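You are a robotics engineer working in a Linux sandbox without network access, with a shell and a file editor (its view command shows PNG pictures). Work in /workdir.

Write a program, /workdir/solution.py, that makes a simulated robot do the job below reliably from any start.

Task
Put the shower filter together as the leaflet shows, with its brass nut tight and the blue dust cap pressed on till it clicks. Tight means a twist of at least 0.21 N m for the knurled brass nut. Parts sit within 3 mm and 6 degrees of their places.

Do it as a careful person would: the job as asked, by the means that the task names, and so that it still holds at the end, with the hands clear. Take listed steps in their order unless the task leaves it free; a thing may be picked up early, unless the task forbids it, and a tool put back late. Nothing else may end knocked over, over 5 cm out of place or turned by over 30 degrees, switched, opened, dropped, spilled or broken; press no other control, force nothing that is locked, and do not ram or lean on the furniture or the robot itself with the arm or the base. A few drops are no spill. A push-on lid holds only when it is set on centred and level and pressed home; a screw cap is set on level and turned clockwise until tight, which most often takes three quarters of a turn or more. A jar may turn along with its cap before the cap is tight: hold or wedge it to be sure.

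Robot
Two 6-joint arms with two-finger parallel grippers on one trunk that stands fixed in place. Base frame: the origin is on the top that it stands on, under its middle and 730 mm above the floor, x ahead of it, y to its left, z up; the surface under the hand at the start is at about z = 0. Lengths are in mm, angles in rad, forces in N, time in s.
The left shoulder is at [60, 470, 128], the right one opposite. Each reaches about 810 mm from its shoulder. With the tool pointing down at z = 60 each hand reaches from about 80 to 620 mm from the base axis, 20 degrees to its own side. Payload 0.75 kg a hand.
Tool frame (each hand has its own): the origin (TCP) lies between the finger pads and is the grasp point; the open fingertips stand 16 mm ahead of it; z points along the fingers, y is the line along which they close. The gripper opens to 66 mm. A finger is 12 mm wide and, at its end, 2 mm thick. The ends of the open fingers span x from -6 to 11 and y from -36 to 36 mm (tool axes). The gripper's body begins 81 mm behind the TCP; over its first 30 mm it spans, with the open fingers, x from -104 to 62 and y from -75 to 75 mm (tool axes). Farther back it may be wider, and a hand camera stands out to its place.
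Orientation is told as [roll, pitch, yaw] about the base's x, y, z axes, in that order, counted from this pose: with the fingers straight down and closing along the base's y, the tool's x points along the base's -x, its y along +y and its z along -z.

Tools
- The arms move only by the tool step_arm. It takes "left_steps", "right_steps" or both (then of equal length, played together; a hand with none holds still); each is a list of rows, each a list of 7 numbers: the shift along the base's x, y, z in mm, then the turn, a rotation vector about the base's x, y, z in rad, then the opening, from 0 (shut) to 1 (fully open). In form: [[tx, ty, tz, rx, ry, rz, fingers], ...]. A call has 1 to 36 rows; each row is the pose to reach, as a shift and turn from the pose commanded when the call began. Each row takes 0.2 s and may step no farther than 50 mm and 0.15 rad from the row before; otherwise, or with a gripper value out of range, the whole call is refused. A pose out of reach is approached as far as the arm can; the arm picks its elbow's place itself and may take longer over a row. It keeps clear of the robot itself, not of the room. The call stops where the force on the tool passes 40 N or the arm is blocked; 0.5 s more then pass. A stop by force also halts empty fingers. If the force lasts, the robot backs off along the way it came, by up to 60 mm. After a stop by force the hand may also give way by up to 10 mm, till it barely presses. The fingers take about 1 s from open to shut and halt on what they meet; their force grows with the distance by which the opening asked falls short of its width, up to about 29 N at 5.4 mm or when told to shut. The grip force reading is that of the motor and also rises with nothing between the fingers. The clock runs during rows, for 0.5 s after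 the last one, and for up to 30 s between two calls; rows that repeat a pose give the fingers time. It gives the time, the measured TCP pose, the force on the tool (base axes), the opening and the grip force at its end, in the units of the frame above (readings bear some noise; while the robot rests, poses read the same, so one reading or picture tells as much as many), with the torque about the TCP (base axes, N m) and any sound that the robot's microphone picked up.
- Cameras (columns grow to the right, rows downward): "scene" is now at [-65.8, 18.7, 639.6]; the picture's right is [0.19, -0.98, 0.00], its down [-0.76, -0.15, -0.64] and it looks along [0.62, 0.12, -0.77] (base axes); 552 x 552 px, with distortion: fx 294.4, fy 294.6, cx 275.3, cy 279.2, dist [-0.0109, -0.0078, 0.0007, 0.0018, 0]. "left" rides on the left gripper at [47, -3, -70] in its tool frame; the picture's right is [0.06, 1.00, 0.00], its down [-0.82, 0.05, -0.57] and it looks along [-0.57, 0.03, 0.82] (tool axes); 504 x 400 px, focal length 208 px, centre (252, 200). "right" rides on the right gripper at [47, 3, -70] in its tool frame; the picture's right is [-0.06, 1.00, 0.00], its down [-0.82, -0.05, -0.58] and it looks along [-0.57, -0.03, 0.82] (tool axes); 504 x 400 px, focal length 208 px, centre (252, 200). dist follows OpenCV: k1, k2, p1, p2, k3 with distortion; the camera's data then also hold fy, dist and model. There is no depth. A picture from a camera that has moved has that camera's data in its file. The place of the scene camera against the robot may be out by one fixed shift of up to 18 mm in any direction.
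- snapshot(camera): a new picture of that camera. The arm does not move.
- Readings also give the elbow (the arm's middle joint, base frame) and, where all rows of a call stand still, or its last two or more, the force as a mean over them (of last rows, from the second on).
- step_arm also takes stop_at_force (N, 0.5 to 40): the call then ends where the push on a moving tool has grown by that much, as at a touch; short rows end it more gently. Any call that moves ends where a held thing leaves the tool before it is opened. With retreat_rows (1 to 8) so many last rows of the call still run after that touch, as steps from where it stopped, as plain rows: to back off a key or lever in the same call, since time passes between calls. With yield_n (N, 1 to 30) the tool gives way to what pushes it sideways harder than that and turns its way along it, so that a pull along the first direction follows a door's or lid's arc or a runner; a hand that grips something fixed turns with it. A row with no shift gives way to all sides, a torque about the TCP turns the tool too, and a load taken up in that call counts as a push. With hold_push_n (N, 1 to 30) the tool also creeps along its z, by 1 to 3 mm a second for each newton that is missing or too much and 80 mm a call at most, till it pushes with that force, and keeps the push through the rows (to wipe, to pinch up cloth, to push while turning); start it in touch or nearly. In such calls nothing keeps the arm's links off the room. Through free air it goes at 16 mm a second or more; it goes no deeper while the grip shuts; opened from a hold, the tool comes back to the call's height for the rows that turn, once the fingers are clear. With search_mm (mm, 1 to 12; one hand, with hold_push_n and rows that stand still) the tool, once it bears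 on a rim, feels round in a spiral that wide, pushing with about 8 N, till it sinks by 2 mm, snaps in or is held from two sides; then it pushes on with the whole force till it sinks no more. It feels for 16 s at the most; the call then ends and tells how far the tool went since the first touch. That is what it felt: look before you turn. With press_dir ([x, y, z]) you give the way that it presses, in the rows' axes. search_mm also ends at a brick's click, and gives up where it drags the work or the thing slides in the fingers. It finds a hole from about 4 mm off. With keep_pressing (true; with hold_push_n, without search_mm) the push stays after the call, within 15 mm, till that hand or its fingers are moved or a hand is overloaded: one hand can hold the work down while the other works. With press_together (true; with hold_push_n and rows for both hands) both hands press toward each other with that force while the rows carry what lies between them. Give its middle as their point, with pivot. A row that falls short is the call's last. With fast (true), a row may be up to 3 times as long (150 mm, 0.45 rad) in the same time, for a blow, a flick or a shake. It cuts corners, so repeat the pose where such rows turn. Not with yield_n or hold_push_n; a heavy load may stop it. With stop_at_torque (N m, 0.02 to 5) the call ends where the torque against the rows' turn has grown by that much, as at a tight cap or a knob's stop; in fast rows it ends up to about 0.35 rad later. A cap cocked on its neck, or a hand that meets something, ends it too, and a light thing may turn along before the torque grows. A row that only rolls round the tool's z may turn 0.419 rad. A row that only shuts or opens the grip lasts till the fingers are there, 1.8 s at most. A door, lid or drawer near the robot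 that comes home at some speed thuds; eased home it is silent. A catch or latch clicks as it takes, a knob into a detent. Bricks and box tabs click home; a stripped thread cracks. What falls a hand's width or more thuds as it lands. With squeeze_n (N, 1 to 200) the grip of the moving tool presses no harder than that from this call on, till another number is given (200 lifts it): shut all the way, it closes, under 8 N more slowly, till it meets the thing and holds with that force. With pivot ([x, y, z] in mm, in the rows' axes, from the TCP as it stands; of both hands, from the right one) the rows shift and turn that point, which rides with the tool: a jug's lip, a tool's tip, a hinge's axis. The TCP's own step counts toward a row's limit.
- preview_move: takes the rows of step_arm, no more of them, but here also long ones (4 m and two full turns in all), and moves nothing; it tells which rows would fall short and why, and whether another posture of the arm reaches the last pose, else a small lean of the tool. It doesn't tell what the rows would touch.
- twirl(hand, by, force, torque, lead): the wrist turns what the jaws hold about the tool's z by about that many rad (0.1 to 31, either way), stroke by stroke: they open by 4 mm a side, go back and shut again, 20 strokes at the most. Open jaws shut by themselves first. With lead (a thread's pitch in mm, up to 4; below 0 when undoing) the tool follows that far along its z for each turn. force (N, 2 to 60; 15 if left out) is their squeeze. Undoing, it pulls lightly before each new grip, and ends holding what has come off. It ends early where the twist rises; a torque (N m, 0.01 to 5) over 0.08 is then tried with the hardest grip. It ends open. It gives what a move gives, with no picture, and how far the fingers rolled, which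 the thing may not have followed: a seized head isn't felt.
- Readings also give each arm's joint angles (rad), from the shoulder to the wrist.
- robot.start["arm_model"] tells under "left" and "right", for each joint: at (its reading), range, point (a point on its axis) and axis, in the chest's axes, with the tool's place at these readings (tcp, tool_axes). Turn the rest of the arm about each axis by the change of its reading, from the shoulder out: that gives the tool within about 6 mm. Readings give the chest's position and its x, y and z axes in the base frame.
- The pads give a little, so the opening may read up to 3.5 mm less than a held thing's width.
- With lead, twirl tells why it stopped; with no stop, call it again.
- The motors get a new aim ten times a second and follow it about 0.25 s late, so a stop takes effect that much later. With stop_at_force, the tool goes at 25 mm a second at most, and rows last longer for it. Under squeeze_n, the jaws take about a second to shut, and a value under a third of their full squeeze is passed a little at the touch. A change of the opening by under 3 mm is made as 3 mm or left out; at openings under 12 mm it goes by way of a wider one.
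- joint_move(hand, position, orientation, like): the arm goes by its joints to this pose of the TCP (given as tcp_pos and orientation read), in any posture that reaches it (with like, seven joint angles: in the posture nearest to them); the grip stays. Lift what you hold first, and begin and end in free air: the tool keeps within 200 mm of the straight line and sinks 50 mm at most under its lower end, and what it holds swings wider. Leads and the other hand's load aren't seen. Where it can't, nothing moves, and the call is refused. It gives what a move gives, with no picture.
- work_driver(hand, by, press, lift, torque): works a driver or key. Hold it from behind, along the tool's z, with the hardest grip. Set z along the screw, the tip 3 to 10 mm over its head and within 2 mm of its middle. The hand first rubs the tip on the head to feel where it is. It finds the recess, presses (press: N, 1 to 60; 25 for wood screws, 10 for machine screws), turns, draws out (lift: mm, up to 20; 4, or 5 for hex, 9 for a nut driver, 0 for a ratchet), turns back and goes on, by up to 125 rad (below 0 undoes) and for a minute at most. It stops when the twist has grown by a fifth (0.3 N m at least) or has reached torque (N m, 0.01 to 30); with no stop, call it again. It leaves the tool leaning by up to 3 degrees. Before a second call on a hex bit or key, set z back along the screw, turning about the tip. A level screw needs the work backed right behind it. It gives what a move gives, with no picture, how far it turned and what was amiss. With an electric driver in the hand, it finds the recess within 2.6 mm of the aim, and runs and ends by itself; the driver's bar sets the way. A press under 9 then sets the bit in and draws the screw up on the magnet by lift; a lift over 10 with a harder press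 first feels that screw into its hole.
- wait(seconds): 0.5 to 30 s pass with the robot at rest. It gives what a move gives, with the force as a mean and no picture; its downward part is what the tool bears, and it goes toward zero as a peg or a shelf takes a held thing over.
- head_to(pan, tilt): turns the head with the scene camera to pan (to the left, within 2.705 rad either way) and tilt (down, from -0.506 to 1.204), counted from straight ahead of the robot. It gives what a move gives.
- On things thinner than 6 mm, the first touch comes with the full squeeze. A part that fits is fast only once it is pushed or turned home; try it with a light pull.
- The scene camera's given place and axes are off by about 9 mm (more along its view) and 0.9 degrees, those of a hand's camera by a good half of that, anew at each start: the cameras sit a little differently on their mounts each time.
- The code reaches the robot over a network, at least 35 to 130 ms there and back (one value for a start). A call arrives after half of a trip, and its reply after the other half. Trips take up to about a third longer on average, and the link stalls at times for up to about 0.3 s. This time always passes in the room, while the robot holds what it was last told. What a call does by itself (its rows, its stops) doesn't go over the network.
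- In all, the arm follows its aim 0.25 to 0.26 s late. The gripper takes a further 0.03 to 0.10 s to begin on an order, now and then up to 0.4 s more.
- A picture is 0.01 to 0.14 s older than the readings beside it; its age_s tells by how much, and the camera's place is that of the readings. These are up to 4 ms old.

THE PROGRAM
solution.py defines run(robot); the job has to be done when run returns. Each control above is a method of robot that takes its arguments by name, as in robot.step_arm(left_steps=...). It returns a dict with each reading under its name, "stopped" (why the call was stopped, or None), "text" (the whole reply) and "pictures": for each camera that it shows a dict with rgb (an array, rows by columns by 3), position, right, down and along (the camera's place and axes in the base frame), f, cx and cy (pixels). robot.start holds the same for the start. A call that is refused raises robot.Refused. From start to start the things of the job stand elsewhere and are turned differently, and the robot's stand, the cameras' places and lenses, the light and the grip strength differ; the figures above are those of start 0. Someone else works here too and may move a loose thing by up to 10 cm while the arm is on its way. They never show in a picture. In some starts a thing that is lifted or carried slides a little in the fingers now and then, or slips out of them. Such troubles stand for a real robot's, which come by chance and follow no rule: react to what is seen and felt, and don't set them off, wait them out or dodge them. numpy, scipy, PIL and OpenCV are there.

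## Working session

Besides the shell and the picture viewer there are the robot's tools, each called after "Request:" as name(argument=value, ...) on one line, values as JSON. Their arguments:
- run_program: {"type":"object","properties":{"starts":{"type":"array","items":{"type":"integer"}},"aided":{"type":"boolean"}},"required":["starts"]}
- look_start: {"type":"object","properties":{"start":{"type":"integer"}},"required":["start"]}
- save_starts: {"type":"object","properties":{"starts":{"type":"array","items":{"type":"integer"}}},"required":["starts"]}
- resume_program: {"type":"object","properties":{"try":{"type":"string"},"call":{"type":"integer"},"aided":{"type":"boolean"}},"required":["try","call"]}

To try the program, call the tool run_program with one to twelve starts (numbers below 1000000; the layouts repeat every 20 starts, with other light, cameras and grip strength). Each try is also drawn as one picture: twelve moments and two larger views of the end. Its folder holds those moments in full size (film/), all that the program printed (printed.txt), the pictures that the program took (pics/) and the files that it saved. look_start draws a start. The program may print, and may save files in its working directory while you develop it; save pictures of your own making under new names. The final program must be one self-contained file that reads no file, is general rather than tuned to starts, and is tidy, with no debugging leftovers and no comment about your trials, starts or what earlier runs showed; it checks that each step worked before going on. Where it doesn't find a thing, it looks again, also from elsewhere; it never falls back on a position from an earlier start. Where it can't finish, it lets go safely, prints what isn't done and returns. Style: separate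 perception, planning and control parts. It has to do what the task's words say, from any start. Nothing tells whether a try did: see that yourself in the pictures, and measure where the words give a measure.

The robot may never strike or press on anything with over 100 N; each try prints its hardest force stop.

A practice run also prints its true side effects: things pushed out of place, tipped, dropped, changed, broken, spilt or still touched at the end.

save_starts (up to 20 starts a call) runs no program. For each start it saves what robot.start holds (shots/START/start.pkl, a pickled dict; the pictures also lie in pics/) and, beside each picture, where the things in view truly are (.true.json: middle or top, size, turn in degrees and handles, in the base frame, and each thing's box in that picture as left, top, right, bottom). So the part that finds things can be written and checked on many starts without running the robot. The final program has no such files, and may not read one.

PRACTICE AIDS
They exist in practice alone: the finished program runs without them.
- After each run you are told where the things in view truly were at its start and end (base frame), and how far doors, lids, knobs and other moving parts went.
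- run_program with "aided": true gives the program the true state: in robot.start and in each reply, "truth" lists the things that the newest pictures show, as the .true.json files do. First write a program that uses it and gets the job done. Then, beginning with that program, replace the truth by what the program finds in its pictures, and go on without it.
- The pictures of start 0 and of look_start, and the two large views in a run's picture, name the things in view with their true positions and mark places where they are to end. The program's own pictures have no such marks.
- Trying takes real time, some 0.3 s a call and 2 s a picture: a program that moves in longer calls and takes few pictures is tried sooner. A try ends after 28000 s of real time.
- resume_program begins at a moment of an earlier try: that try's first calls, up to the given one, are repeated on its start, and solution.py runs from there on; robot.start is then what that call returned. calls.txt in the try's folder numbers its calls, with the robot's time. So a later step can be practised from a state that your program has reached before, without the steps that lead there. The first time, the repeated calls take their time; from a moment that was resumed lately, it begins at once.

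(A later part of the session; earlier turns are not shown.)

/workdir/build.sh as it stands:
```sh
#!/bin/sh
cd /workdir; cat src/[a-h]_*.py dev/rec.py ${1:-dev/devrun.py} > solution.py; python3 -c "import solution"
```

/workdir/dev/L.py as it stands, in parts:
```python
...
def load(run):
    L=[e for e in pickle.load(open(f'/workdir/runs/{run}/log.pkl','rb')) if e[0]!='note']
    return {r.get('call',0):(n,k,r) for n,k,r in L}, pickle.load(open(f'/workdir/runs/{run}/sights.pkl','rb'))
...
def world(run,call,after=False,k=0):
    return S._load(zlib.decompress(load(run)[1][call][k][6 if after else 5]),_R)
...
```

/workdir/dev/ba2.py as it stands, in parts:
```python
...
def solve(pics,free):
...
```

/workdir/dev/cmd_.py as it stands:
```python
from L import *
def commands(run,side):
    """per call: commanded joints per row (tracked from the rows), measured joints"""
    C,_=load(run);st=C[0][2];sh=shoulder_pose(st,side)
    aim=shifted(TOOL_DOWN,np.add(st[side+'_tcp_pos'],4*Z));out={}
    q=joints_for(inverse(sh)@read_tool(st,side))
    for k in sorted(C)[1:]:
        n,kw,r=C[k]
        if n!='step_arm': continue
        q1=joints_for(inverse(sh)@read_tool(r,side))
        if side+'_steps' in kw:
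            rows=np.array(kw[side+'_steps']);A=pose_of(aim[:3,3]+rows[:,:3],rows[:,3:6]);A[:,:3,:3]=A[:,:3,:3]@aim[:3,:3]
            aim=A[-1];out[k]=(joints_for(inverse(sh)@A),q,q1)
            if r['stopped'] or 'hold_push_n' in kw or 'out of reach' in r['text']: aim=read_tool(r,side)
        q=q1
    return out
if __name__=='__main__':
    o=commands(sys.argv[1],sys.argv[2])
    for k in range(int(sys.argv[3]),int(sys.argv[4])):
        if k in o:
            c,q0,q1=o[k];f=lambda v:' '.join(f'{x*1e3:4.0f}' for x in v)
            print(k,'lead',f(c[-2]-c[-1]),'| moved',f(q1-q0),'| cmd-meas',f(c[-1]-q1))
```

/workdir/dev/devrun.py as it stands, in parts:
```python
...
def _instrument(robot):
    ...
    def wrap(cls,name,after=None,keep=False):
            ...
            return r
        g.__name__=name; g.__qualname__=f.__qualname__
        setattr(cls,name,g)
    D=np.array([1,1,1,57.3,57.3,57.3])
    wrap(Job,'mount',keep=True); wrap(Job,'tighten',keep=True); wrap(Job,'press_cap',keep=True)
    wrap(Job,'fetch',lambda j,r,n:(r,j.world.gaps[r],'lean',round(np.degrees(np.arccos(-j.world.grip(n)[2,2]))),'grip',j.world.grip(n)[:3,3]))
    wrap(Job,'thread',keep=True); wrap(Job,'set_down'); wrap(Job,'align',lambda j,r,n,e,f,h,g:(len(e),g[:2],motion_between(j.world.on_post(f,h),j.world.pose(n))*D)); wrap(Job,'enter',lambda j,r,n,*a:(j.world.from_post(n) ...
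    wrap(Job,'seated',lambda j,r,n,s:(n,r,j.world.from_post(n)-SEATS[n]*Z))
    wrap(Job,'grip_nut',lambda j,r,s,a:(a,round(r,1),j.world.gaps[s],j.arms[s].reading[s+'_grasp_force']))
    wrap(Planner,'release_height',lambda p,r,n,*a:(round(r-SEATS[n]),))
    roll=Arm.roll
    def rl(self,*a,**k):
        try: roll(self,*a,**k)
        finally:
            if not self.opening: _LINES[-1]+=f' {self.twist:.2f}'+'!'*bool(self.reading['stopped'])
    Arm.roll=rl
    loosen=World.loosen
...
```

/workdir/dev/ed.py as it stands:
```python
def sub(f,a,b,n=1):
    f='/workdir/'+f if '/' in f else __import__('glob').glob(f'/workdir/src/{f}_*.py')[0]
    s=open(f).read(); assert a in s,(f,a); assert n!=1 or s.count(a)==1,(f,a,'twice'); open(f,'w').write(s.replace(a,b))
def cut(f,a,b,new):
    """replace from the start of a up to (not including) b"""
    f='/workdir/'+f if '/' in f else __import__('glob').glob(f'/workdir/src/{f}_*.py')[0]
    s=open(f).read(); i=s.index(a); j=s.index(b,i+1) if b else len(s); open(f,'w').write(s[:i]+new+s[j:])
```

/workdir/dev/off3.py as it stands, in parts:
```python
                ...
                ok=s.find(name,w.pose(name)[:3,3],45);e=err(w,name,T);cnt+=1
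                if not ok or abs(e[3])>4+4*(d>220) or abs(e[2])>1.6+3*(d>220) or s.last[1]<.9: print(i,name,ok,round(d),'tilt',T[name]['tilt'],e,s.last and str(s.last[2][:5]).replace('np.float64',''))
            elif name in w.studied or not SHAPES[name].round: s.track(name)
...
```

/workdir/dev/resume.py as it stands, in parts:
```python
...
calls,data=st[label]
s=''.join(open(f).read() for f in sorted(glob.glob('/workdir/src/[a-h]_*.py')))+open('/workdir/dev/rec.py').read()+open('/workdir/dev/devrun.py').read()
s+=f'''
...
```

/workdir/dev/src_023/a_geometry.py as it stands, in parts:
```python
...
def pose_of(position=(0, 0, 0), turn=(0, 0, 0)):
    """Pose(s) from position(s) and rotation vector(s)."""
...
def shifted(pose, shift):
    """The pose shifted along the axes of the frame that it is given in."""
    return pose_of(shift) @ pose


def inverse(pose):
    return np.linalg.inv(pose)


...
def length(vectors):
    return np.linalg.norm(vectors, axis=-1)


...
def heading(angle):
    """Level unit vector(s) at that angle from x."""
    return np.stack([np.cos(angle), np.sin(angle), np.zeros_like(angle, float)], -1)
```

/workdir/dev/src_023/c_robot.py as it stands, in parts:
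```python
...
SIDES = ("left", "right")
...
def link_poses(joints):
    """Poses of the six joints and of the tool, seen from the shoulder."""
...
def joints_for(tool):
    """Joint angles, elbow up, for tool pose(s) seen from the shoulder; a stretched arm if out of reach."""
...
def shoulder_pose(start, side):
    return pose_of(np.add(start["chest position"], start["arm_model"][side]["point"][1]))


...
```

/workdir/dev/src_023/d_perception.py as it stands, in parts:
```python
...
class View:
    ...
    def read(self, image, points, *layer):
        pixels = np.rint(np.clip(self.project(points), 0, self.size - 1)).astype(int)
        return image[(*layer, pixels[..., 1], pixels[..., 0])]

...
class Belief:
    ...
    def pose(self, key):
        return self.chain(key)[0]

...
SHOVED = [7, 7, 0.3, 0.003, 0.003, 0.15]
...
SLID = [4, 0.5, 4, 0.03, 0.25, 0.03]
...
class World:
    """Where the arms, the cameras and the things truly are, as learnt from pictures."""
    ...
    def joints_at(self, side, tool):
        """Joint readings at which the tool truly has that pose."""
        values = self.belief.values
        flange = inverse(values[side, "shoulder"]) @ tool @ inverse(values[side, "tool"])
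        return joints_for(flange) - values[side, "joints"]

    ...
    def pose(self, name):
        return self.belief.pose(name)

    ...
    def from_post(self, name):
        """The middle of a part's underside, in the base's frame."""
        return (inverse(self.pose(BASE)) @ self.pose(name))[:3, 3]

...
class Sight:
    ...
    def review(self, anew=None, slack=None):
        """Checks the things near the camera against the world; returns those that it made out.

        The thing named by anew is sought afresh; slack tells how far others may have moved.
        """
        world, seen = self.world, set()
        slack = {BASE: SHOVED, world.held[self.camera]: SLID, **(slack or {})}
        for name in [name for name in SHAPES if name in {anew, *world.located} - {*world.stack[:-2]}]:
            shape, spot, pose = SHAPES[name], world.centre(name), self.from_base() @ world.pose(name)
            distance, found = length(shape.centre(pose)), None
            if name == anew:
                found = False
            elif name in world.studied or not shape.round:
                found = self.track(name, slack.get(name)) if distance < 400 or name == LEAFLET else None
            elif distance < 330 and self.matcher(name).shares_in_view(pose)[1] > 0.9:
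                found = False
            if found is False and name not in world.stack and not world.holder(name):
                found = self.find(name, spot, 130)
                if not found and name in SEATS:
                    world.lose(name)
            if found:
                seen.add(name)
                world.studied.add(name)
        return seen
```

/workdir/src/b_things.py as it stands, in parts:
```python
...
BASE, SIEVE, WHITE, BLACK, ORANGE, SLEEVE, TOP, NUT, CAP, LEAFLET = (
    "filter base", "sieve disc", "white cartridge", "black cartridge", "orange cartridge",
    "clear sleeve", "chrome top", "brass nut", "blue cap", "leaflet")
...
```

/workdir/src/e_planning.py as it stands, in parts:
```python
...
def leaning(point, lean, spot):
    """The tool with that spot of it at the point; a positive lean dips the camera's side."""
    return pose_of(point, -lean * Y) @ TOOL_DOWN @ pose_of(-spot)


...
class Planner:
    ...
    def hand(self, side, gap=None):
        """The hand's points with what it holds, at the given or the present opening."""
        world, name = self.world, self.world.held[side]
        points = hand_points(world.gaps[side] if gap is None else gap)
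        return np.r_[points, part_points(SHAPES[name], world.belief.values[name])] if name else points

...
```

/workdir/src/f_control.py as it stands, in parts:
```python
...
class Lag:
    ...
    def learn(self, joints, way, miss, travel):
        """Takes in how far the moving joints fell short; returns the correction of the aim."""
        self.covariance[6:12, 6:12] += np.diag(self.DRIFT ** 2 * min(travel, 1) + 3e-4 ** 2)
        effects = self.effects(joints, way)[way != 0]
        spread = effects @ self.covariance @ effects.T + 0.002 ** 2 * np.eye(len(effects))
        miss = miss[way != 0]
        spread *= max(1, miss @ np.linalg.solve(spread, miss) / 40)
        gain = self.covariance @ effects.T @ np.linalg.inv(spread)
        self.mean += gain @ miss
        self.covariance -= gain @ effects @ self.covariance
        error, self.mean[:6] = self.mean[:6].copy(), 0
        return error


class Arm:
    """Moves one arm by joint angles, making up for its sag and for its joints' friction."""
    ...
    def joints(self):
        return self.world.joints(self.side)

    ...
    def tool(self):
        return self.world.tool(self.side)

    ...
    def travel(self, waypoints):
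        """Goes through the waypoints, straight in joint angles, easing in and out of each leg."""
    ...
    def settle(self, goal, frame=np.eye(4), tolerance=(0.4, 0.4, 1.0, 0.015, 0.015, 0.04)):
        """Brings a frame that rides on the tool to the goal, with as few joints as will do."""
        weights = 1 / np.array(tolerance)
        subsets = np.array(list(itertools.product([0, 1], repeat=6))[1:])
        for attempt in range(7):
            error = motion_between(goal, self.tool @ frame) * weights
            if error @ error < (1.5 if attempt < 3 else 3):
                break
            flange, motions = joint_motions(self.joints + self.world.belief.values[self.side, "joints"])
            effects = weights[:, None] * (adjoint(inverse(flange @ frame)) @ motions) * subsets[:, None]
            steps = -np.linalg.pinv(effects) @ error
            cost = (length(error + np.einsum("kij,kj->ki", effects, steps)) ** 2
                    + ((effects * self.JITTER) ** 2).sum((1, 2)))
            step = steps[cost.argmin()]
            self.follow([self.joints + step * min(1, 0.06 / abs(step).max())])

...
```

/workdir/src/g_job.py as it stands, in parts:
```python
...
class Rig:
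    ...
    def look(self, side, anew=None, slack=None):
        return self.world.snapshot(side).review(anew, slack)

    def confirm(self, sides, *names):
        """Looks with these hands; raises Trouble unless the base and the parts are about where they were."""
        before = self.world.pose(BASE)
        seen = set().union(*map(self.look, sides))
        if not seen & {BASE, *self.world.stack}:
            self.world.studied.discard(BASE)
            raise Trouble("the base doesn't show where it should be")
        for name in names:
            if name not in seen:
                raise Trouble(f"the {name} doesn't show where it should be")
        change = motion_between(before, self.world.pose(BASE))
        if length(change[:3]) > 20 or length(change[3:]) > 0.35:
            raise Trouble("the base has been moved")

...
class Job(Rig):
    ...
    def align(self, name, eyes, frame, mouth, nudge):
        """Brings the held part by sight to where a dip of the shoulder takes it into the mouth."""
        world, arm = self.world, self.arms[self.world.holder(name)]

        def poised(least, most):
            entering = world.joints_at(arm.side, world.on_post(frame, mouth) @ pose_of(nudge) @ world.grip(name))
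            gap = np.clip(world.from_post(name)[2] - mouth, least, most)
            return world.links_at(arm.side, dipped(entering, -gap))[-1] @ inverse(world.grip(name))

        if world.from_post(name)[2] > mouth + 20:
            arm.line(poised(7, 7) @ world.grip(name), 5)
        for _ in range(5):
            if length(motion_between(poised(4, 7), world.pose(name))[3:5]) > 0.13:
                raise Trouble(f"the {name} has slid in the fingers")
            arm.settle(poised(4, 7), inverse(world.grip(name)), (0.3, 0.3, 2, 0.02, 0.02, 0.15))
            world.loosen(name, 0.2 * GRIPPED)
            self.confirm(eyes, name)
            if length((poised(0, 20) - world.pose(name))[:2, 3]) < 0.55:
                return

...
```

```bash
cd /workdir/dev; python3 - <<'EOF'
from ed import *
sub('d','slack = {BASE: SHOVED, world.held[self.camera]: SLID, **(slack or {})}','slack = {BASE: SHOVED, **dict.fromkeys(world.held.values(), SLID), **(slack or {})}')
sub('g','''        before = self.world.pose(BASE)
        seen = set().union(*map(self.look, sides))
''','''        before, seen = self.world.pose(BASE), set()
        for side in sides:
            # From the hand that holds it, too little of the clear sleeve shows to overrule the other hand.
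            seen |= self.look(side, slack=dict.fromkeys(seen & {SLEEVE}))
''')
sub('f','''        """Takes in how far the moving joints fell short; returns the correction of the aim."""
        self.covariance[6:12, 6:12] += np.diag(self.DRIFT ** 2 * min(travel, 1) + 3e-4 ** 2)
        effects = self.effects(joints, way)[way != 0]
        spread = effects @ self.covariance @ effects.T + 0.002 ** 2 * np.eye(len(effects))
        miss = miss[way != 0]
''','''        """Takes in how far moving joints fell short and resting ones crept; returns the correction of the aim."""
        creep = np.clip(1.5 * miss, -0.004, 0.004) * (way == 0) * (abs(miss) > 8e-4)
        self.covariance[6:12, 6:12] += np.diag(self.DRIFT ** 2 * min(travel, 1) + 3e-4 ** 2 + creep ** 2)
        telling = (way != 0) | (creep != 0)
        effects, miss = self.effects(joints, way)[telling], np.where(way == 0, creep, miss)[telling]
        spread = effects @ self.covariance @ effects.T + 0.002 ** 2 * np.eye(len(effects))
''')
sub('f','''            steps = -np.linalg.pinv(effects) @ error
            cost = (length(error + np.einsum("kij,kj->ki", effects, steps)) ** 2
                    + ((effects * self.JITTER) ** 2).sum((1, 2)))
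''','''            pulls = error @ effects
            steps = -np.linalg.solve(effects.swapaxes(1, 2) @ effects + np.eye(6) / 0.05 ** 2, pulls[..., None])[..., 0]
            cost = (pulls * steps).sum(1) + ((effects * self.JITTER) ** 2).sum((1, 2))
''')
sub('g','''        if world.from_post(name)[2] > mouth + 20:''','''        play = 2 if name == SLEEVE else 1
        if world.from_post(name)[2] > mouth + 20:''')
sub('g','(0.3, 0.3, 2, 0.02, 0.02, 0.15))','(0.3 * play, 0.3 * play, 2, 0.02, 0.02, 0.5))')
sub('g','[:2, 3]) < 0.55:','[:2, 3]) < 0.55 * play:')
EOF
cat > sim.py <<'EOF'
# crude arm simulator to compare settle variants
import sys,importlib.util,numpy as np,pickle,glob
def mod(d):
    src=''.join(open(f).read() for f in sorted(glob.glob(d+'/[a-h]_*.py')));import types
    m=types.ModuleType('m'+str(len(d)));sys.modules[m.__name__]=m;exec(src,m.__dict__);return m
start=pickle.load(open('/workdir/shots/0/start.pkl','rb'))
from scipy.spatial.transform import Rotation as R
def trial(M,seed,tol,reach):
    rng=np.random.default_rng(seed);sh=M.shoulder_pose(start,'left')
    f=np.array([3,18,8,4,2.5,4.5])*1e-3*rng.uniform(.7,1.3,6);sag=np.array([0,-8,3,0,-8,0])*1e-3+rng.normal(size=6)*np.array([4,8,8,5,5,3])*1e-3
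    class Rob:
        Refused=KeyError;n=0
        def step_arm(s,left_steps,**k):
            a0=s.aim;s.n+=1
            for r in left_steps:
                s.aim=M.pose_of(a0[:3,3]+r[:3],r[3:6]);s.aim[:3,:3]=s.aim[:3,:3]@a0[:3,:3]
                c=M.joints_for(M.inverse(sh)@s.aim)
                if r is left_steps[0]:
                    nz=rng.normal(size=6)*np.array([.7,2,2,1.2,1.2,1.2])*1e-3;nz[2]+=rng.normal()*.45/(300*np.sin(max(c[2]-.196,.2)/2))
                s.q=np.clip(s.q,c-sag+nz-f,c-sag+nz+f)
            T=sh@M.link_poses(s.q)[-1];r=dict(start);r['left_tcp_pos']=T[:3,3].round(1);r['left_orientation']=R.from_matrix((T@M.TOOL_DOWN)[:3,:3]).as_euler('xyz').round(3);r['stopped']=None;r['text']=''
            return r
    rob=Rob();rob.start=start;w=M.World(rob);arm=M.Arm(rob,w,'left');rob.aim=M.shifted(arm.aim,rng.normal(size=3)*1.5);rob.q=w.joints('left').copy()
    lean=rng.choice([0,0,.2,.4]);grip=M.leaning(10*M.Z,lean,M.PAD);out=[]
    for k in range(3):
        arm.travel([w.joints_at('left',M.shifted(M.TOOL_DOWN,[rng.uniform(250,400),rng.uniform(200,400),60]))])
        sag+=rng.normal(size=6)*np.array([1.5,3,3,1.5,2,1.5])*1e-3
        goal=M.pose_of(sh[:3,3]*[1,1,0]+(reach+150*np.sin(lean))*M.heading(-1.0)+172*M.Z,(-1+rng.normal()*.2)*M.Z)
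        arm.travel([w.joints_at('left',M.shifted(goal,8*M.Z)@grip)]);n=rob.n
        for i in range(5):
            arm.settle(goal,M.inverse(grip),tol);e=(arm.tool@M.inverse(grip)-goal)[:2,3]
            if M.length(e)<.5: break
        out.append((rob.n-n,M.length(e)))
    return out
for d,tol in (('/workdir/dev/src_023',(.3,.3,2,.02,.02,.15)),('/workdir/src',(.3,.3,2,.02,.02,.5))):
    M=mod(d)
    for reach in (400,510):
        A=np.array([o for s in range(60) for o in trial(M,s,tol,reach)]);print(d,reach,'calls',A[:,0].mean().round(1),np.percentile(A[:,0],90),'unsettled',(A[:,1]>.5).mean().round(2))
EOF
OMP_NUM_THREADS=1 python3 sim.py
```

```text
/workdir/dev/src_023 400 calls 3.7 7.0 unsettled 0.0
/workdir/dev/src_023 510 calls 3.3 5.0 unsettled 0.0
/workdir/src 400 calls 3.4 6.0 unsettled 0.0
/workdir/src 510 calls 3.3 5.0 unsettled 0.0
```

```bash
cd /workdir; ./build.sh; cd dev; cat > resid.py <<'EOF'
from cmd_ import *
import glob
rows=[]
for d in sorted(glob.glob(f'../runs/{sys.argv[1]}_*')):
    run=d[8:]
    for side in SIDES:
        o=commands(run,side);C,_=load(run);prev=np.zeros(6)
        for k,(c,q0,q1) in o.items():
            lead=c[-2]-c[-1];way=np.sign(lead)*(abs(lead)>7e-4)
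            if len(c)==4 and 'stop_at_torque' not in C[k][1] and 'squeeze_n' not in C[k][1] and C[k][1][side+'_steps'][0][6]==0:
                want=c[-1]-c[0]+.8*lead;rows.append((way,want,q1-q0,prev.copy(),q0,[length((link_poses(q1)[-1]-link_poses(q0+want)[-1])[:2,3])]*6))
            prev=np.where(way!=0,way,prev)
way,want,mv,prev,q,xy=(np.array(x) for x in zip(*rows));e=(mv-want)*1e3
print(len(way),'xy miss by elbow',[(lo,int(((q[:,2]>lo)&(q[:,2]<=hi)).sum()),np.median(xy[(q[:,2]>lo)&(q[:,2]<=hi),0]).round(2)) for lo,hi in ((0,.6),(.6,.8),(.8,1.1),(1.1,1.5),(1.5,3))])
for j in range(6):
    o=[]
    for nm,s in (('small same',(way[:,j]!=0)&(abs(want[:,j])<5e-3)&(prev[:,j]==way[:,j])),('small rev',(way[:,j]!=0)&(abs(want[:,j])<5e-3)&(prev[:,j]==-way[:,j])),('big',abs(want[:,j])>5e-3),('still',way[:,j]==0)):
        v=e[s,j]*np.where(way[s,j]==0,1,way[s,j]);o.append(f'{nm} n{s.sum()} {v.mean():.1f}+-{v.std():.1f}')
    print('j',j+1,' | '.join(o))
for lo,hi in ((0,.6),(.6,.8),(.8,1.1),(1.1,1.5),(1.5,3)):
    s=(q[:,2]>lo)&(q[:,2]<=hi);print(lo,e[s].std(0),'corr j3,j5',np.corrcoef(e[s,2],e[s,4])[0,1].round(2),'j4,j6',np.corrcoef(e[s,3],e[s,5])[0,1].round(2))
EOF
OMP_NUM_THREADS=1 python3 resid.py 023 2>&1 | grep -v Warn
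```

```text
Traceback (most recent call last):
  File "/workdir/dev/resid.py", line 9, in <module>
    lead=c[-2]-c[-1];way=np.sign(lead)*(abs(lead)>7e-4)
         ~^^^^
IndexError: index -2 is out of bounds for axis 0 with size 1
```

```bash
cd /workdir/dev; sed -i 's/            lead=c\[-2\]-c\[-1\];way/            lead=c[-min(2,len(c))]-c[-1];way/' resid.py; OMP_NUM_THREADS=1 python3 resid.py 023 2>&1 | grep -v Warn | sed 's/np.float64//g'
```

```text
  v=e[s,j]*np.where(way[s,j]==0,1,way[s,j]);o.append(f'{nm} n{s.sum()} {v.mean():.1f}+-{v.std():.1f}')
  ret = ret.dtype.type(ret / rcount)
  ret = _var(a, axis=axis, dtype=dtype, out=out, ddof=ddof,
  arrmean = um.true_divide(arrmean, div, out=arrmean,
  ret = ret.dtype.type(ret / rcount)
2826 xy miss by elbow [(0, 8, (2.11)), (0.6, 457, (0.9)), (0.8, 1400, (0.72)), (1.1, 845, (0.55)), (1.5, 116, (0.48))]
j 1 small same n0 nan+-nan | small rev n2 1.6+-3.3 | big n65 -2.0+-2.3 | still n2760 -0.0+-1.2
j 2 small same n160 0.1+-3.4 | small rev n47 -1.7+-4.0 | big n534 -2.9+-9.2 | still n2085 -0.2+-1.5
j 3 small same n122 -0.6+-9.6 | small rev n35 2.0+-9.8 | big n99 -19.2+-38.4 | still n2574 -0.2+-5.4
j 4 small same n587 -0.1+-2.5 | small rev n182 0.8+-3.0 | big n559 0.0+-3.2 | still n1499 0.2+-2.1
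j 5 small same n752 0.2+-3.9 | small rev n405 0.9+-3.9 | big n695 -1.0+-10.8 | still n983 0.0+-3.3
j 6 small same n158 0.3+-3.4 | small rev n139 0.7+-3.3 | big n2361 -0.2+-3.8 | still n181 -0.1+-1.7
0 [ 2.14 34.61 74.07  1.64 52.41  3.65] corr j3,j5 -0.99 j4,j6 0.45
0.6 [ 1.54  4.72 12.39  2.52  7.68  2.83] corr j3,j5 -0.81 j4,j6 -0.35
0.8 [1.32 3.84 7.73 2.46 4.7  3.08] corr j3,j5 -0.74 j4,j6 -0.49
1.1 [1.04 2.13 2.41 2.63 3.38 4.72] corr j3,j5 -0.57 j4,j6 -0.38
1.5 [0.98 1.39 2.01 2.5  2.51 3.66] corr j3,j5 -0.53 j4,j6 -0.67
```

```bash
cd /workdir/dev; python3 - <<'EOF'
from ed import *
sub('/workdir/dev/devrun.py'[9:],"""    wrap(Job,'grip_nut',""","""    wrap(Job,'pull_nut',lambda j,r,s:(r,))
    wrap(Job,'grip_nut',""")
EOF
cd ..; ./build.sh
python3 -m pyflakes solution.py 2>/dev/null | head
```

```text
(no output)
```

Request:
run_program(starts=[20,26,28,29,33,34,35,39,30,31], aided=true)

```text
start 20: the program ran to its end; ended at 365 s after 185 calls; force stops 0; side effects: none; picture: runs/025_start20/film.png
truly, at the start (base frame, mm): filter base middle [277.0, 132.0, 83.0], turned -42.0 degrees; sieve disc middle [346.0, 417.0, 13.0], turned -20.0 degrees; white felt cartridge middle [252.0, 271.0, 12.0], turned 4.0 degrees; black carbon cartridge middle [304.0, 503.0, 20.0], turned 168.0 degrees; orange mineral cartridge middle [372.0, 339.0, 20.0], turned 165.0 degrees; clear filter sleeve middle [438.0, -222.0, 51.0], turned 45.0 degrees; chrome filter top middle [391.0, -18.0, 18.0], turned -18.0 degrees; knurled brass nut middle [259.0, -46.0, 14.0], turned -64.0 degrees; blue dust cap middle [318.0, -247.0, 8.0], turned -60.0 degrees; cartridge board middle [324.0, 420.0, 4.0], turned -103.0 degrees; shower filter leaflet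 middle [586.0, 103.0, 133.0], turned -97.0 degrees; housing board middle [338.0, -113.0, 4.0], turned -81.0 degrees
truly, at the end (base frame, mm): filter base middle [277.0, 132.0, 83.0], turned -42.0 degrees; sieve disc middle [274.0, 133.0, 44.0], turned -67.0 degrees; white felt cartridge middle [275.0, 133.0, 61.0], turned -4.0 degrees; black carbon cartridge middle [275.0, 133.0, 85.0], turned 107.0 degrees; orange mineral cartridge middle [275.0, 133.0, 109.0], turned 131.0 degrees; clear filter sleeve middle [438.0, -222.0, 51.0], turned 45.0 degrees; chrome filter top middle [391.0, -18.0, 18.0], turned -18.0 degrees; knurled brass nut middle [259.0, -46.0, 14.0], turned -64.0 degrees; blue dust cap middle [318.0, -247.0, 8.0], turned -60.0 degrees; cartridge board middle [324.0, 420.0, 4.0], turned -103.0 degrees; housing board middle [338.0, -113.0, 4.0], turned -81.0 degrees
Gave up: neither hand can take the clear sleeve where it is. Not done: put the clear sleeve on; put the chrome top on; put the brass nut on; tighten the nut; let go of the nut; press the cap on.
183:her hand can take the clear sleeve where it is 183:" 183:" 183:" 183:" 183:" 183:" 183:" cpu 55

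start 26: the program ran to its end; ended at 1349 s after 779 calls; force stops 0; side effects: none; picture: runs/025_start26/film.png
truly, at the start (base frame, mm): filter base middle [262.0, 56.0, 83.0], turned 61.0 degrees; sieve disc middle [283.0, 348.0, 13.0], turned -97.0 degrees; white felt cartridge middle [136.0, 230.0, 20.0], turned -7.0 degrees; black carbon cartridge middle [258.0, 411.0, 18.0], turned -140.0 degrees; orange mineral cartridge middle [331.0, 202.0, 17.0], turned 89.0 degrees; clear filter sleeve middle [347.0, -310.0, 55.0], turned 9.0 degrees; chrome filter top middle [280.0, -168.0, 18.0], turned 167.0 degrees; knurled brass nut middle [204.0, -196.0, 14.0], turned 63.0 degrees; blue dust cap middle [111.0, -250.0, 8.0], turned -6.0 degrees; shower filter leaflet middle [503.0, 42.0, 133.0], turned -90.0 degrees; cartridge board middle [233.0, 309.0, 4.0], turned -97.0 degrees; housing board middle [264.0, -260.0, 4.0], turned -88.0 degrees
truly, at the end (base frame, mm): filter base middle [263.0, 58.0, 83.0], turned 61.0 degrees; sieve disc middle [261.0, 56.0, 44.0], turned -131.0 degrees; white felt cartridge middle [261.0, 56.0, 61.0], turned 19.0 degrees; black carbon cartridge middle [261.0, 56.0, 85.0], turned 72.0 degrees; orange mineral cartridge middle [261.0, 56.0, 109.0], turned 70.0 degrees; clear filter sleeve middle [261.0, 55.0, 81.0], turned 48.0 degrees; chrome filter top middle [261.0, 55.0, 132.0], turned 179.0 degrees; knurled brass nut middle [261.0, 56.0, 148.0], turned -76.0 degrees; blue dust cap middle [261.0, 56.0, 165.0], turned 89.0 degrees; cartridge board middle [233.0, 309.0, 4.0], turned -97.0 degrees; housing board middle [264.0, -260.0, 4.0], turned -88.0 degrees
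The nut is tight: it bore a twist of 0.36 N m.
The cap has clicked home.
136:orange cartridge slipped out of the left hand 283:clear sleeve doesn't slide on 359:" 730:blue cap has slid in the fingers cpu 181

start 28: the program ran to its end; ended at 992 s after 489 calls; force stops 0; side effects: none; picture: runs/025_start28/film.png
truly, at the start (base frame, mm): filter base middle [179.0, -6.0, 83.0], turned 13.0 degrees; sieve disc middle [226.0, 270.0, 13.0], turned -177.0 degrees; white felt cartridge middle [188.0, 184.0, 20.0], turned -58.0 degrees; black carbon cartridge middle [195.0, 366.0, 17.0], turned 101.0 degrees; orange mineral cartridge middle [73.0, 185.0, 16.0], turned -63.0 degrees; clear filter sleeve middle [63.0, -112.0, 51.0], turned -61.0 degrees; chrome filter top middle [254.0, -230.0, 18.0], turned -111.0 degrees; knurled brass nut middle [225.0, -350.0, 6.0], turned -159.0 degrees; blue dust cap middle [63.0, -342.0, 8.0], turned 37.0 degrees; shower filter leaflet middle [454.0, 44.0, 133.0], turned -87.0 degrees; cartridge board middle [183.0, 255.0, 4.0], turned -86.0 degrees; housing board middle [188.0, -218.0, 4.0], turned -88.0 degrees
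truly, at the end (base frame, mm): filter base middle [190.0, 64.0, 83.0], turned 13.0 degrees; sieve disc middle [187.0, 63.0, 44.0], turned 153.0 degrees; white felt cartridge middle [187.0, 63.0, 61.0], turned -72.0 degrees; black carbon cartridge middle [187.0, 63.0, 85.0], turned 138.0 degrees; orange mineral cartridge middle [187.0, 63.0, 109.0], turned 39.0 degrees; clear filter sleeve middle [187.0, 63.0, 81.0], turned -158.0 degrees; chrome filter top middle [187.0, 63.0, 132.0], turned -80.0 degrees; knurled brass nut middle [187.0, 63.0, 148.0], turned -41.0 degrees; blue dust cap middle [187.0, 63.0, 165.0], turned 169.0 degrees; cartridge board middle [183.0, 255.0, 4.0], turned -86.0 degrees; housing board middle [188.0, -218.0, 4.0], turned -88.0 degrees
The nut is tight: it bore a twist of 0.37 N m.
The cap has clicked home.
cpu 89

start 29: the program ran to its end; ended at 1192 s after 608 calls; force stops 0; side effects: none; picture: runs/025_start29/film.png
truly, at the start (base frame, mm): filter base middle [237.0, -12.0, 83.0], turned 105.0 degrees; sieve disc middle [251.0, 391.0, 13.0], turned -12.0 degrees; white felt cartridge middle [314.0, 204.0, 17.0], turned 172.0 degrees; black carbon cartridge middle [169.0, 294.0, 20.0], turned 168.0 degrees; orange mineral cartridge middle [330.0, 305.0, 20.0], turned 96.0 degrees; clear filter sleeve middle [357.0, -332.0, 51.0], turned -2.0 degrees; chrome filter top middle [160.0, -208.0, 18.0], turned 62.0 degrees; knurled brass nut middle [269.0, -105.0, 6.0], turned -80.0 degrees; blue dust cap middle [214.0, -311.0, 16.0], turned 40.0 degrees; shower filter leaflet middle [513.0, 51.0, 133.0], turned -89.0 degrees; housing board middle [229.0, -239.0, 4.0], turned -88.0 degrees; cartridge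 board middle [255.0, 295.0, 4.0], turned -70.0 degrees
truly, at the end (base frame, mm): filter base middle [239.0, -5.0, 83.0], turned 112.0 degrees; sieve disc middle [240.0, -7.0, 44.0], turned -58.0 degrees; white felt cartridge middle [240.0, -7.0, 61.0], turned 172.0 degrees; black carbon cartridge middle [240.0, -8.0, 85.0], turned 51.0 degrees; orange mineral cartridge middle [239.0, -8.0, 109.0], turned 0.0 degrees; clear filter sleeve middle [240.0, -8.0, 81.0], turned 73.0 degrees; chrome filter top middle [239.0, -8.0, 132.0], turned 56.0 degrees; knurled brass nut middle [240.0, -8.0, 148.0], turned 21.0 degrees; blue dust cap middle [240.0, -8.0, 165.0], turned 66.0 degrees; cartridge board middle [258.0, 299.0, 4.0], turned -71.0 degrees; housing board middle [229.0, -239.0, 4.0], turned -88.0 degrees
The nut is tight: it bore a twist of 0.46 N m.
The cap has clicked home.
89:black cartridge doesn't show where it was 173:orange cartridge doesn't show where it was 181:" 192:orange cartridge slipped out of the left hand 201:orange cartridge lies otherwise than it seemed cpu 118

start 33: the program ran to its end; ended at 1098 s after 582 calls; force stops 0; side effects: none; picture: runs/025_start33/film.png
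truly, at the start (base frame, mm): filter base middle [215.0, 108.0, 83.0], turned 60.0 degrees; sieve disc middle [324.0, 438.0, 12.0], turned 96.0 degrees; white felt cartridge middle [272.0, 237.0, 18.0], turned 28.0 degrees; black carbon cartridge middle [210.0, 389.0, 20.0], turned 115.0 degrees; orange mineral cartridge middle [184.0, 225.0, 12.0], turned -146.0 degrees; clear filter sleeve middle [257.0, -99.0, 55.0], turned -92.0 degrees; chrome filter top middle [369.0, -147.0, 18.0], turned 178.0 degrees; knurled brass nut middle [408.0, -237.0, 6.0], turned 164.0 degrees; blue dust cap middle [215.0, -269.0, 16.0], turned -176.0 degrees; housing board middle [285.0, -180.0, 4.0], turned -90.0 degrees; shower filter leaflet middle [567.0, 117.0, 133.0], turned -91.0 degrees; cartridge board middle [291.0, 341.0, 4.0], turned -91.0 degrees
truly, at the end (base frame, mm): filter base middle [217.0, 110.0, 83.0], turned 57.0 degrees; sieve disc middle [216.0, 107.0, 44.0], turned -34.0 degrees; white felt cartridge middle [216.0, 107.0, 61.0], turned 60.0 degrees; black carbon cartridge middle [215.0, 108.0, 85.0], turned 100.0 degrees; orange mineral cartridge middle [215.0, 108.0, 109.0], turned -133.0 degrees; clear filter sleeve middle [215.0, 107.0, 81.0], turned -102.0 degrees; chrome filter top middle [215.0, 107.0, 132.0], turned -174.0 degrees; knurled brass nut middle [216.0, 108.0, 148.0], turned 60.0 degrees; blue dust cap middle [216.0, 108.0, 165.0], turned 141.0 degrees; cartridge board middle [291.0, 341.0, 4.0], turned -91.0 degrees; housing board middle [285.0, -180.0, 4.0], turned -90.0 degrees
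The nut is tight: it bore a twist of 0.43 N m.
The cap has clicked home.
24:sieve disc lies otherwise than it seemed 28:sieve disc doesn't show where it was 411:left arm was stopped (stopped in row 3 (left hand): the torq cpu 99

start 34: the program ran to its end; ended at 379 s after 186 calls; force stops 0; side effects: none; picture: runs/025_start34/film.png
truly, at the start (base frame, mm): filter base middle [266.0, 47.0, 83.0], turned -63.0 degrees; sieve disc middle [334.0, 383.0, 13.0], turned -159.0 degrees; white felt cartridge middle [261.0, 224.0, 12.0], turned -28.0 degrees; black carbon cartridge middle [252.0, 410.0, 20.0], turned 62.0 degrees; orange mineral cartridge middle [164.0, 237.0, 12.0], turned 111.0 degrees; clear filter sleeve middle [306.0, -273.0, 55.0], turned 153.0 degrees; chrome filter top middle [340.0, -135.0, 18.0], turned -47.0 degrees; knurled brass nut middle [260.0, -135.0, 14.0], turned 162.0 degrees; blue dust cap middle [209.0, -201.0, 16.0], turned 90.0 degrees; housing board middle [283.0, -195.0, 4.0], turned -86.0 degrees; shower filter leaflet middle [548.0, 13.0, 133.0], turned -96.0 degrees; cartridge board middle [283.0, 389.0, 4.0], turned -109.0 degrees
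truly, at the end (base frame, mm): filter base middle [266.0, 47.0, 83.0], turned -63.0 degrees; sieve disc middle [265.0, 49.0, 44.0], turned 106.0 degrees; white felt cartridge middle [265.0, 49.0, 61.0], turned -51.0 degrees; black carbon cartridge middle [265.0, 49.0, 85.0], turned 15.0 degrees; orange mineral cartridge middle [265.0, 50.0, 109.0], turned 128.0 degrees; clear filter sleeve middle [312.0, -222.0, 36.0], turned 165.0 degrees; chrome filter top middle [339.0, -135.0, 18.0], turned -45.0 degrees; knurled brass nut middle [260.0, -135.0, 14.0], turned 162.0 degrees; blue dust cap middle [209.0, -201.0, 16.0], turned 90.0 degrees; cartridge board middle [283.0, 389.0, 4.0], turned -109.0 degrees; housing board middle [283.0, -195.0, 4.0], turned -86.0 degrees
Gave up: neither hand can take the clear sleeve where it is. Not done: put the clear sleeve on; put the chrome top on; put the brass nut on; tighten the nut; let go of the nut; press the cap on.
177:clear sleeve slipped out of the right hand 183:her hand can take the clear sleeve where it is 184:" 185:" 185:" 185:" 185:" 185:" cpu 54

start 35: the program ran to its end; ended at 1004 s after 494 calls; force stops 0; side effects: none; picture: runs/025_start35/film.png
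truly, at the start (base frame, mm): filter base middle [250.0, -16.0, 83.0], turned -101.0 degrees; sieve disc middle [393.0, 352.0, 13.0], turned 15.0 degrees; white felt cartridge middle [354.0, 235.0, 19.0], turned 33.0 degrees; black carbon cartridge middle [263.0, 448.0, 12.0], turned -56.0 degrees; orange mineral cartridge middle [449.0, 266.0, 19.0], turned -106.0 degrees; clear filter sleeve middle [354.0, -290.0, 55.0], turned -37.0 degrees; chrome filter top middle [270.0, -157.0, 18.0], turned 5.0 degrees; knurled brass nut middle [422.0, -61.0, 6.0], turned -40.0 degrees; blue dust cap middle [154.0, -277.0, 8.0], turned 165.0 degrees; housing board middle [338.0, -205.0, 4.0], turned -97.0 degrees; shower filter leaflet middle [607.0, 15.0, 133.0], turned -90.0 degrees; cartridge board middle [340.0, 334.0, 4.0], turned -83.0 degrees
truly, at the end (base frame, mm): filter base middle [252.0, -17.0, 83.0], turned -102.0 degrees; sieve disc middle [253.0, -14.0, 44.0], turned -42.0 degrees; white felt cartridge middle [253.0, -14.0, 61.0], turned -42.0 degrees; black carbon cartridge middle [252.0, -15.0, 85.0], turned 100.0 degrees; orange mineral cartridge middle [252.0, -15.0, 109.0], turned 168.0 degrees; clear filter sleeve middle [253.0, -15.0, 81.0], turned 7.0 degrees; chrome filter top middle [253.0, -14.0, 132.0], turned 128.0 degrees; knurled brass nut middle [252.0, -14.0, 148.0], turned -7.0 degrees; blue dust cap middle [252.0, -14.0, 165.0], turned 154.0 degrees; cartridge board middle [340.0, 334.0, 4.0], turned -83.0 degrees; housing board middle [338.0, -205.0, 4.0], turned -97.0 degrees
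The nut is tight: it bore a twist of 0.41 N m.
The cap has clicked home.
cpu 91

start 39: the program ran to its end; ended at 547 s after 262 calls; force stops 0; side effects: sf nut is still touched; picture: runs/025_start39/film.png
truly, at the start (base frame, mm): filter base middle [228.0, 67.0, 83.0], turned -105.0 degrees; sieve disc middle [201.0, 301.0, 13.0], turned -54.0 degrees; white felt cartridge middle [184.0, 203.0, 20.0], turned -119.0 degrees; black carbon cartridge middle [214.0, 394.0, 12.0], turned 20.0 degrees; orange mineral cartridge middle [347.0, 180.0, 12.0], turned -111.0 degrees; clear filter sleeve middle [341.0, -263.0, 55.0], turned -95.0 degrees; chrome filter top middle [312.0, -106.0, 15.0], turned 172.0 degrees; knurled brass nut middle [333.0, -352.0, 6.0], turned -166.0 degrees; blue dust cap middle [92.0, -227.0, 8.0], turned 44.0 degrees; shower filter leaflet middle [492.0, 8.0, 133.0], turned -91.0 degrees; cartridge board middle [239.0, 276.0, 4.0], turned -75.0 degrees; housing board middle [273.0, -209.0, 4.0], turned -95.0 degrees
truly, at the end (base frame, mm): filter base middle [289.0, 106.0, 83.0], turned -109.0 degrees; sieve disc middle [290.0, 109.0, 44.0], turned -64.0 degrees; white felt cartridge middle [289.0, 109.0, 61.0], turned -121.0 degrees; black carbon cartridge middle [290.0, 109.0, 85.0], turned 72.0 degrees; orange mineral cartridge middle [290.0, 109.0, 109.0], turned -86.0 degrees; clear filter sleeve middle [289.0, 109.0, 81.0], turned -166.0 degrees; chrome filter top middle [289.0, 109.0, 133.0], turned -144.0 degrees; knurled brass nut middle [289.0, 109.0, 177.0], turned -11.0 degrees; blue dust cap middle [92.0, -227.0, 8.0], turned 44.0 degrees; cartridge board middle [239.0, 276.0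, 4.0], turned -75.0 degrees; shower filter leaflet middle [492.0, 8.0, 133.0], turned -91.0 degrees; housing board middle [273.0, -209.0, 4.0], turned -95.0 degrees
Gave up: the right arm can't reach its goal. Not done: put the brass nut on; tighten the nut; let go of the nut; press the cap on.
The hands are not clear: the right arm can't reach its goal.
262:brass nut has slid in the fingers 262:right arm can't reach its goal 262:" 262:" 262:" 262:" 262:" 262:" 262:e is no place to set the brass nut down 262:right arm can't reach its goal 262:" 262:" 262:" 262:" 262:" 262:" cpu 77

start 30: the program ran to its end; ended at 460 s after 223 calls; force stops 0; side effects: sf sleeve is still touched; picture: runs/025_start30/film.png
truly, at the start (base frame, mm): filter base middle [243.0, 132.0, 83.0], turned 4.0 degrees; sieve disc middle [263.0, 319.0, 13.0], turned -147.0 degrees; white felt cartridge middle [328.0, 226.0, 16.0], turned 151.0 degrees; black carbon cartridge middle [224.0, 458.0, 12.0], turned -29.0 degrees; orange mineral cartridge middle [409.0, 284.0, 12.0], turned 83.0 degrees; clear filter sleeve middle [231.0, -113.0, 55.0], turned 83.0 degrees; chrome filter top middle [410.0, -188.0, 15.0], turned 106.0 degrees; knurled brass nut middle [345.0, -147.0, 14.0], turned -30.0 degrees; blue dust cap middle [175.0, -198.0, 8.0], turned -12.0 degrees; shower filter leaflet middle [557.0, 131.0, 133.0], turned -90.0 degrees; cartridge board middle [285.0, 340.0, 4.0], turned -90.0 degrees; housing board middle [303.0, -183.0, 4.0], turned -88.0 degrees
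truly, at the end (base frame, mm): filter base middle [244.0, 132.0, 83.0], turned 4.0 degrees; sieve disc middle [241.0, 131.0, 44.0], turned 177.0 degrees; white felt cartridge middle [241.0, 131.0, 61.0], turned -176.0 degrees; black carbon cartridge middle [241.0, 131.0, 85.0], turned -117.0 degrees; orange mineral cartridge middle [240.0, 132.0, 109.0], turned 52.0 degrees; clear filter sleeve middle [75.0, -28.0, 28.0], turned -35.0 degrees; chrome filter top middle [410.0, -188.0, 15.0], turned 106.0 degrees; knurled brass nut middle [345.0, -147.0, 14.0], turned -30.0 degrees; blue dust cap middle [175.0, -198.0, 8.0], turned -12.0 degrees; cartridge board middle [285.0, 340.0, 4.0], turned -90.0 degrees; housing board middle [303.0, -183.0, 4.0], turned -88.0 degrees
Gave up: neither hand can take the clear sleeve where it is. Not done: put the clear sleeve on; put the chrome top on; put the brass nut on; tighten the nut; let go of the nut; press the cap on.
144:orange cartridge slipped out of the left hand 204:clear sleeve slipped out of the left hand 216:clear sleeve doesn't show where it was 221:clear sleeve lies otherwise than it seemed 222:her hand can take the clear sleeve where it is 222:" 222:" 222:" 222:" cpu 71

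start 31: the program ran to its end; ended at 1107 s after 557 calls; force stops 0; side effects: none; picture: runs/025_start31/film.png
truly, at the start (base frame, mm): filter base middle [389.0, 66.0, 83.0], turned -128.0 degrees; sieve disc middle [383.0, 365.0, 13.0], turned -58.0 degrees; white felt cartridge middle [348.0, 220.0, 17.0], turned -14.0 degrees; black carbon cartridge middle [303.0, 406.0, 20.0], turned -135.0 degrees; orange mineral cartridge middle [239.0, 227.0, 16.0], turned 98.0 degrees; clear filter sleeve middle [399.0, -363.0, 51.0], turned -173.0 degrees; chrome filter top middle [223.0, -158.0, 10.0], turned 28.0 degrees; knurled brass nut middle [435.0, -111.0, 6.0], turned -109.0 degrees; blue dust cap middle [252.0, -229.0, 16.0], turned 56.0 degrees; housing board middle [345.0, -240.0, 4.0], turned -93.0 degrees; shower filter leaflet middle [592.0, 37.0, 133.0], turned -83.0 degrees; cartridge board middle [315.0, 332.0, 4.0], turned -95.0 degrees
truly, at the end (base frame, mm): filter base middle [389.0, 66.0, 83.0], turned -129.0 degrees; sieve disc middle [391.0, 68.0, 44.0], turned -116.0 degrees; white felt cartridge middle [391.0, 68.0, 61.0], turned 30.0 degrees; black carbon cartridge middle [391.0, 68.0, 85.0], turned -43.0 degrees; orange mineral cartridge middle [391.0, 68.0, 109.0], turned -144.0 degrees; clear filter sleeve middle [391.0, 69.0, 81.0], turned -25.0 degrees; chrome filter top middle [390.0, 69.0, 132.0], turned 127.0 degrees; knurled brass nut middle [391.0, 69.0, 148.0], turned -55.0 degrees; blue dust cap middle [391.0, 69.0, 165.0], turned -50.0 degrees; cartridge board middle [315.0, 332.0, 4.0], turned -95.0 degrees; housing board middle [345.0, -240.0, 4.0], turned -93.0 degrees
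The nut is tight: it bore a twist of 0.36 N m.
The cap has clicked home.
cpu 108
```

```bash
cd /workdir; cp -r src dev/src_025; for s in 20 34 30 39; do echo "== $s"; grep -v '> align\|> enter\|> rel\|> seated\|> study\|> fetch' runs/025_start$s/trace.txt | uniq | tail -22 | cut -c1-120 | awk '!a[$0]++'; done
```

```text
== 20
[162]    fetch left 41.8 lean 0 grip [ 3.1 -0.1 19.7]
[162] > thread orange cartridge left
[175]    align 2 [0. 0.] [-1.4  0.4 10.2  0.2  1.4  6.2]
[178]    enter [ -0.1  -0.3 159.2]
[178]    release_height 0
[183]    seated orange cartridge True [ 0.1 -0.1  0.1]
[183] > mount clear sleeve
[183] TROUBLE neither hand can take the clear sleeve where it is
== 34
[159]    enter [  0.1  -0.4 157.3]
[159]    release_height 0
[163]    seated orange cartridge True [-0.   0.   0.4]
[163] > mount clear sleeve
[176]    fetch right 55.2 lean 21 grip [-1.2  0.3 90.8]
[176] > thread clear sleeve right
[177] TROUBLE the clear sleeve slipped out of the right hand
[178] > mount clear sleeve
[183]    study True
[183] TROUBLE neither hand can take the clear sleeve where it is
[184] > mount clear sleeve
[184] TROUBLE neither hand can take the clear sleeve where it is
[185] > mount clear sleeve
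[185] TROUBLE neither hand can take the clear sleeve where it is
== 30
[185]    release_height 0
[189]    seated orange cartridge True [0.1 0.3 0.4]
[189] > mount clear sleeve
[203]    fetch left 55.3 lean 21 grip [-1.  -0.1 89.8]
[203] > thread clear sleeve left
[204] TROUBLE the clear sleeve slipped out of the left hand
[205] > mount clear sleeve
[210]    study True
[216] TROUBLE the clear sleeve doesn't show where it was
[216] > mount clear sleeve
[218]    study True
[221] TROUBLE the clear sleeve lies otherwise than it seemed
[222] > mount clear sleeve
[222] TROUBLE neither hand can take the clear sleeve where it is
== 39
[181]    enter [ -0.   -0.3 114.7]
[188]    align 2 [0. 0.] [ 1.4 -1.2  7.5 -0.7 -0.7 -0.1]
[191]    enter [ 0.5  0.6 34. ]
[191]    release_height 0
[194]    seated clear sleeve True [-0.2  0.3 -0.8]
[194] > mount chrome top
[207]    fetch left 57.0 lean 13 grip [ 0.5  0.3 15.5]
[207] > thread chrome top left
[220]    align 2 [0. 0.] [-0.4 -0.1  8.7  0.1  0.8  0.9]
[223]    enter [ -0.6  -0.2 159.3]
[223]    release_height 0
[227]    seated chrome top True [-0.  0.  0.]
[227] > mount brass nut
[238]    fetch right 28.3 lean 31 grip [ 8.5  0.3 17.7]
[238] > thread brass nut right
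[252]    slack brass nut
[253]    slack brass nut
[262]    slack brass nut
[262] TROUBLE the brass nut has slid in the fingers
[262] TROUBLE the right arm can't reach its goal
[262] TROUBLE there is no place to set the brass nut down
```

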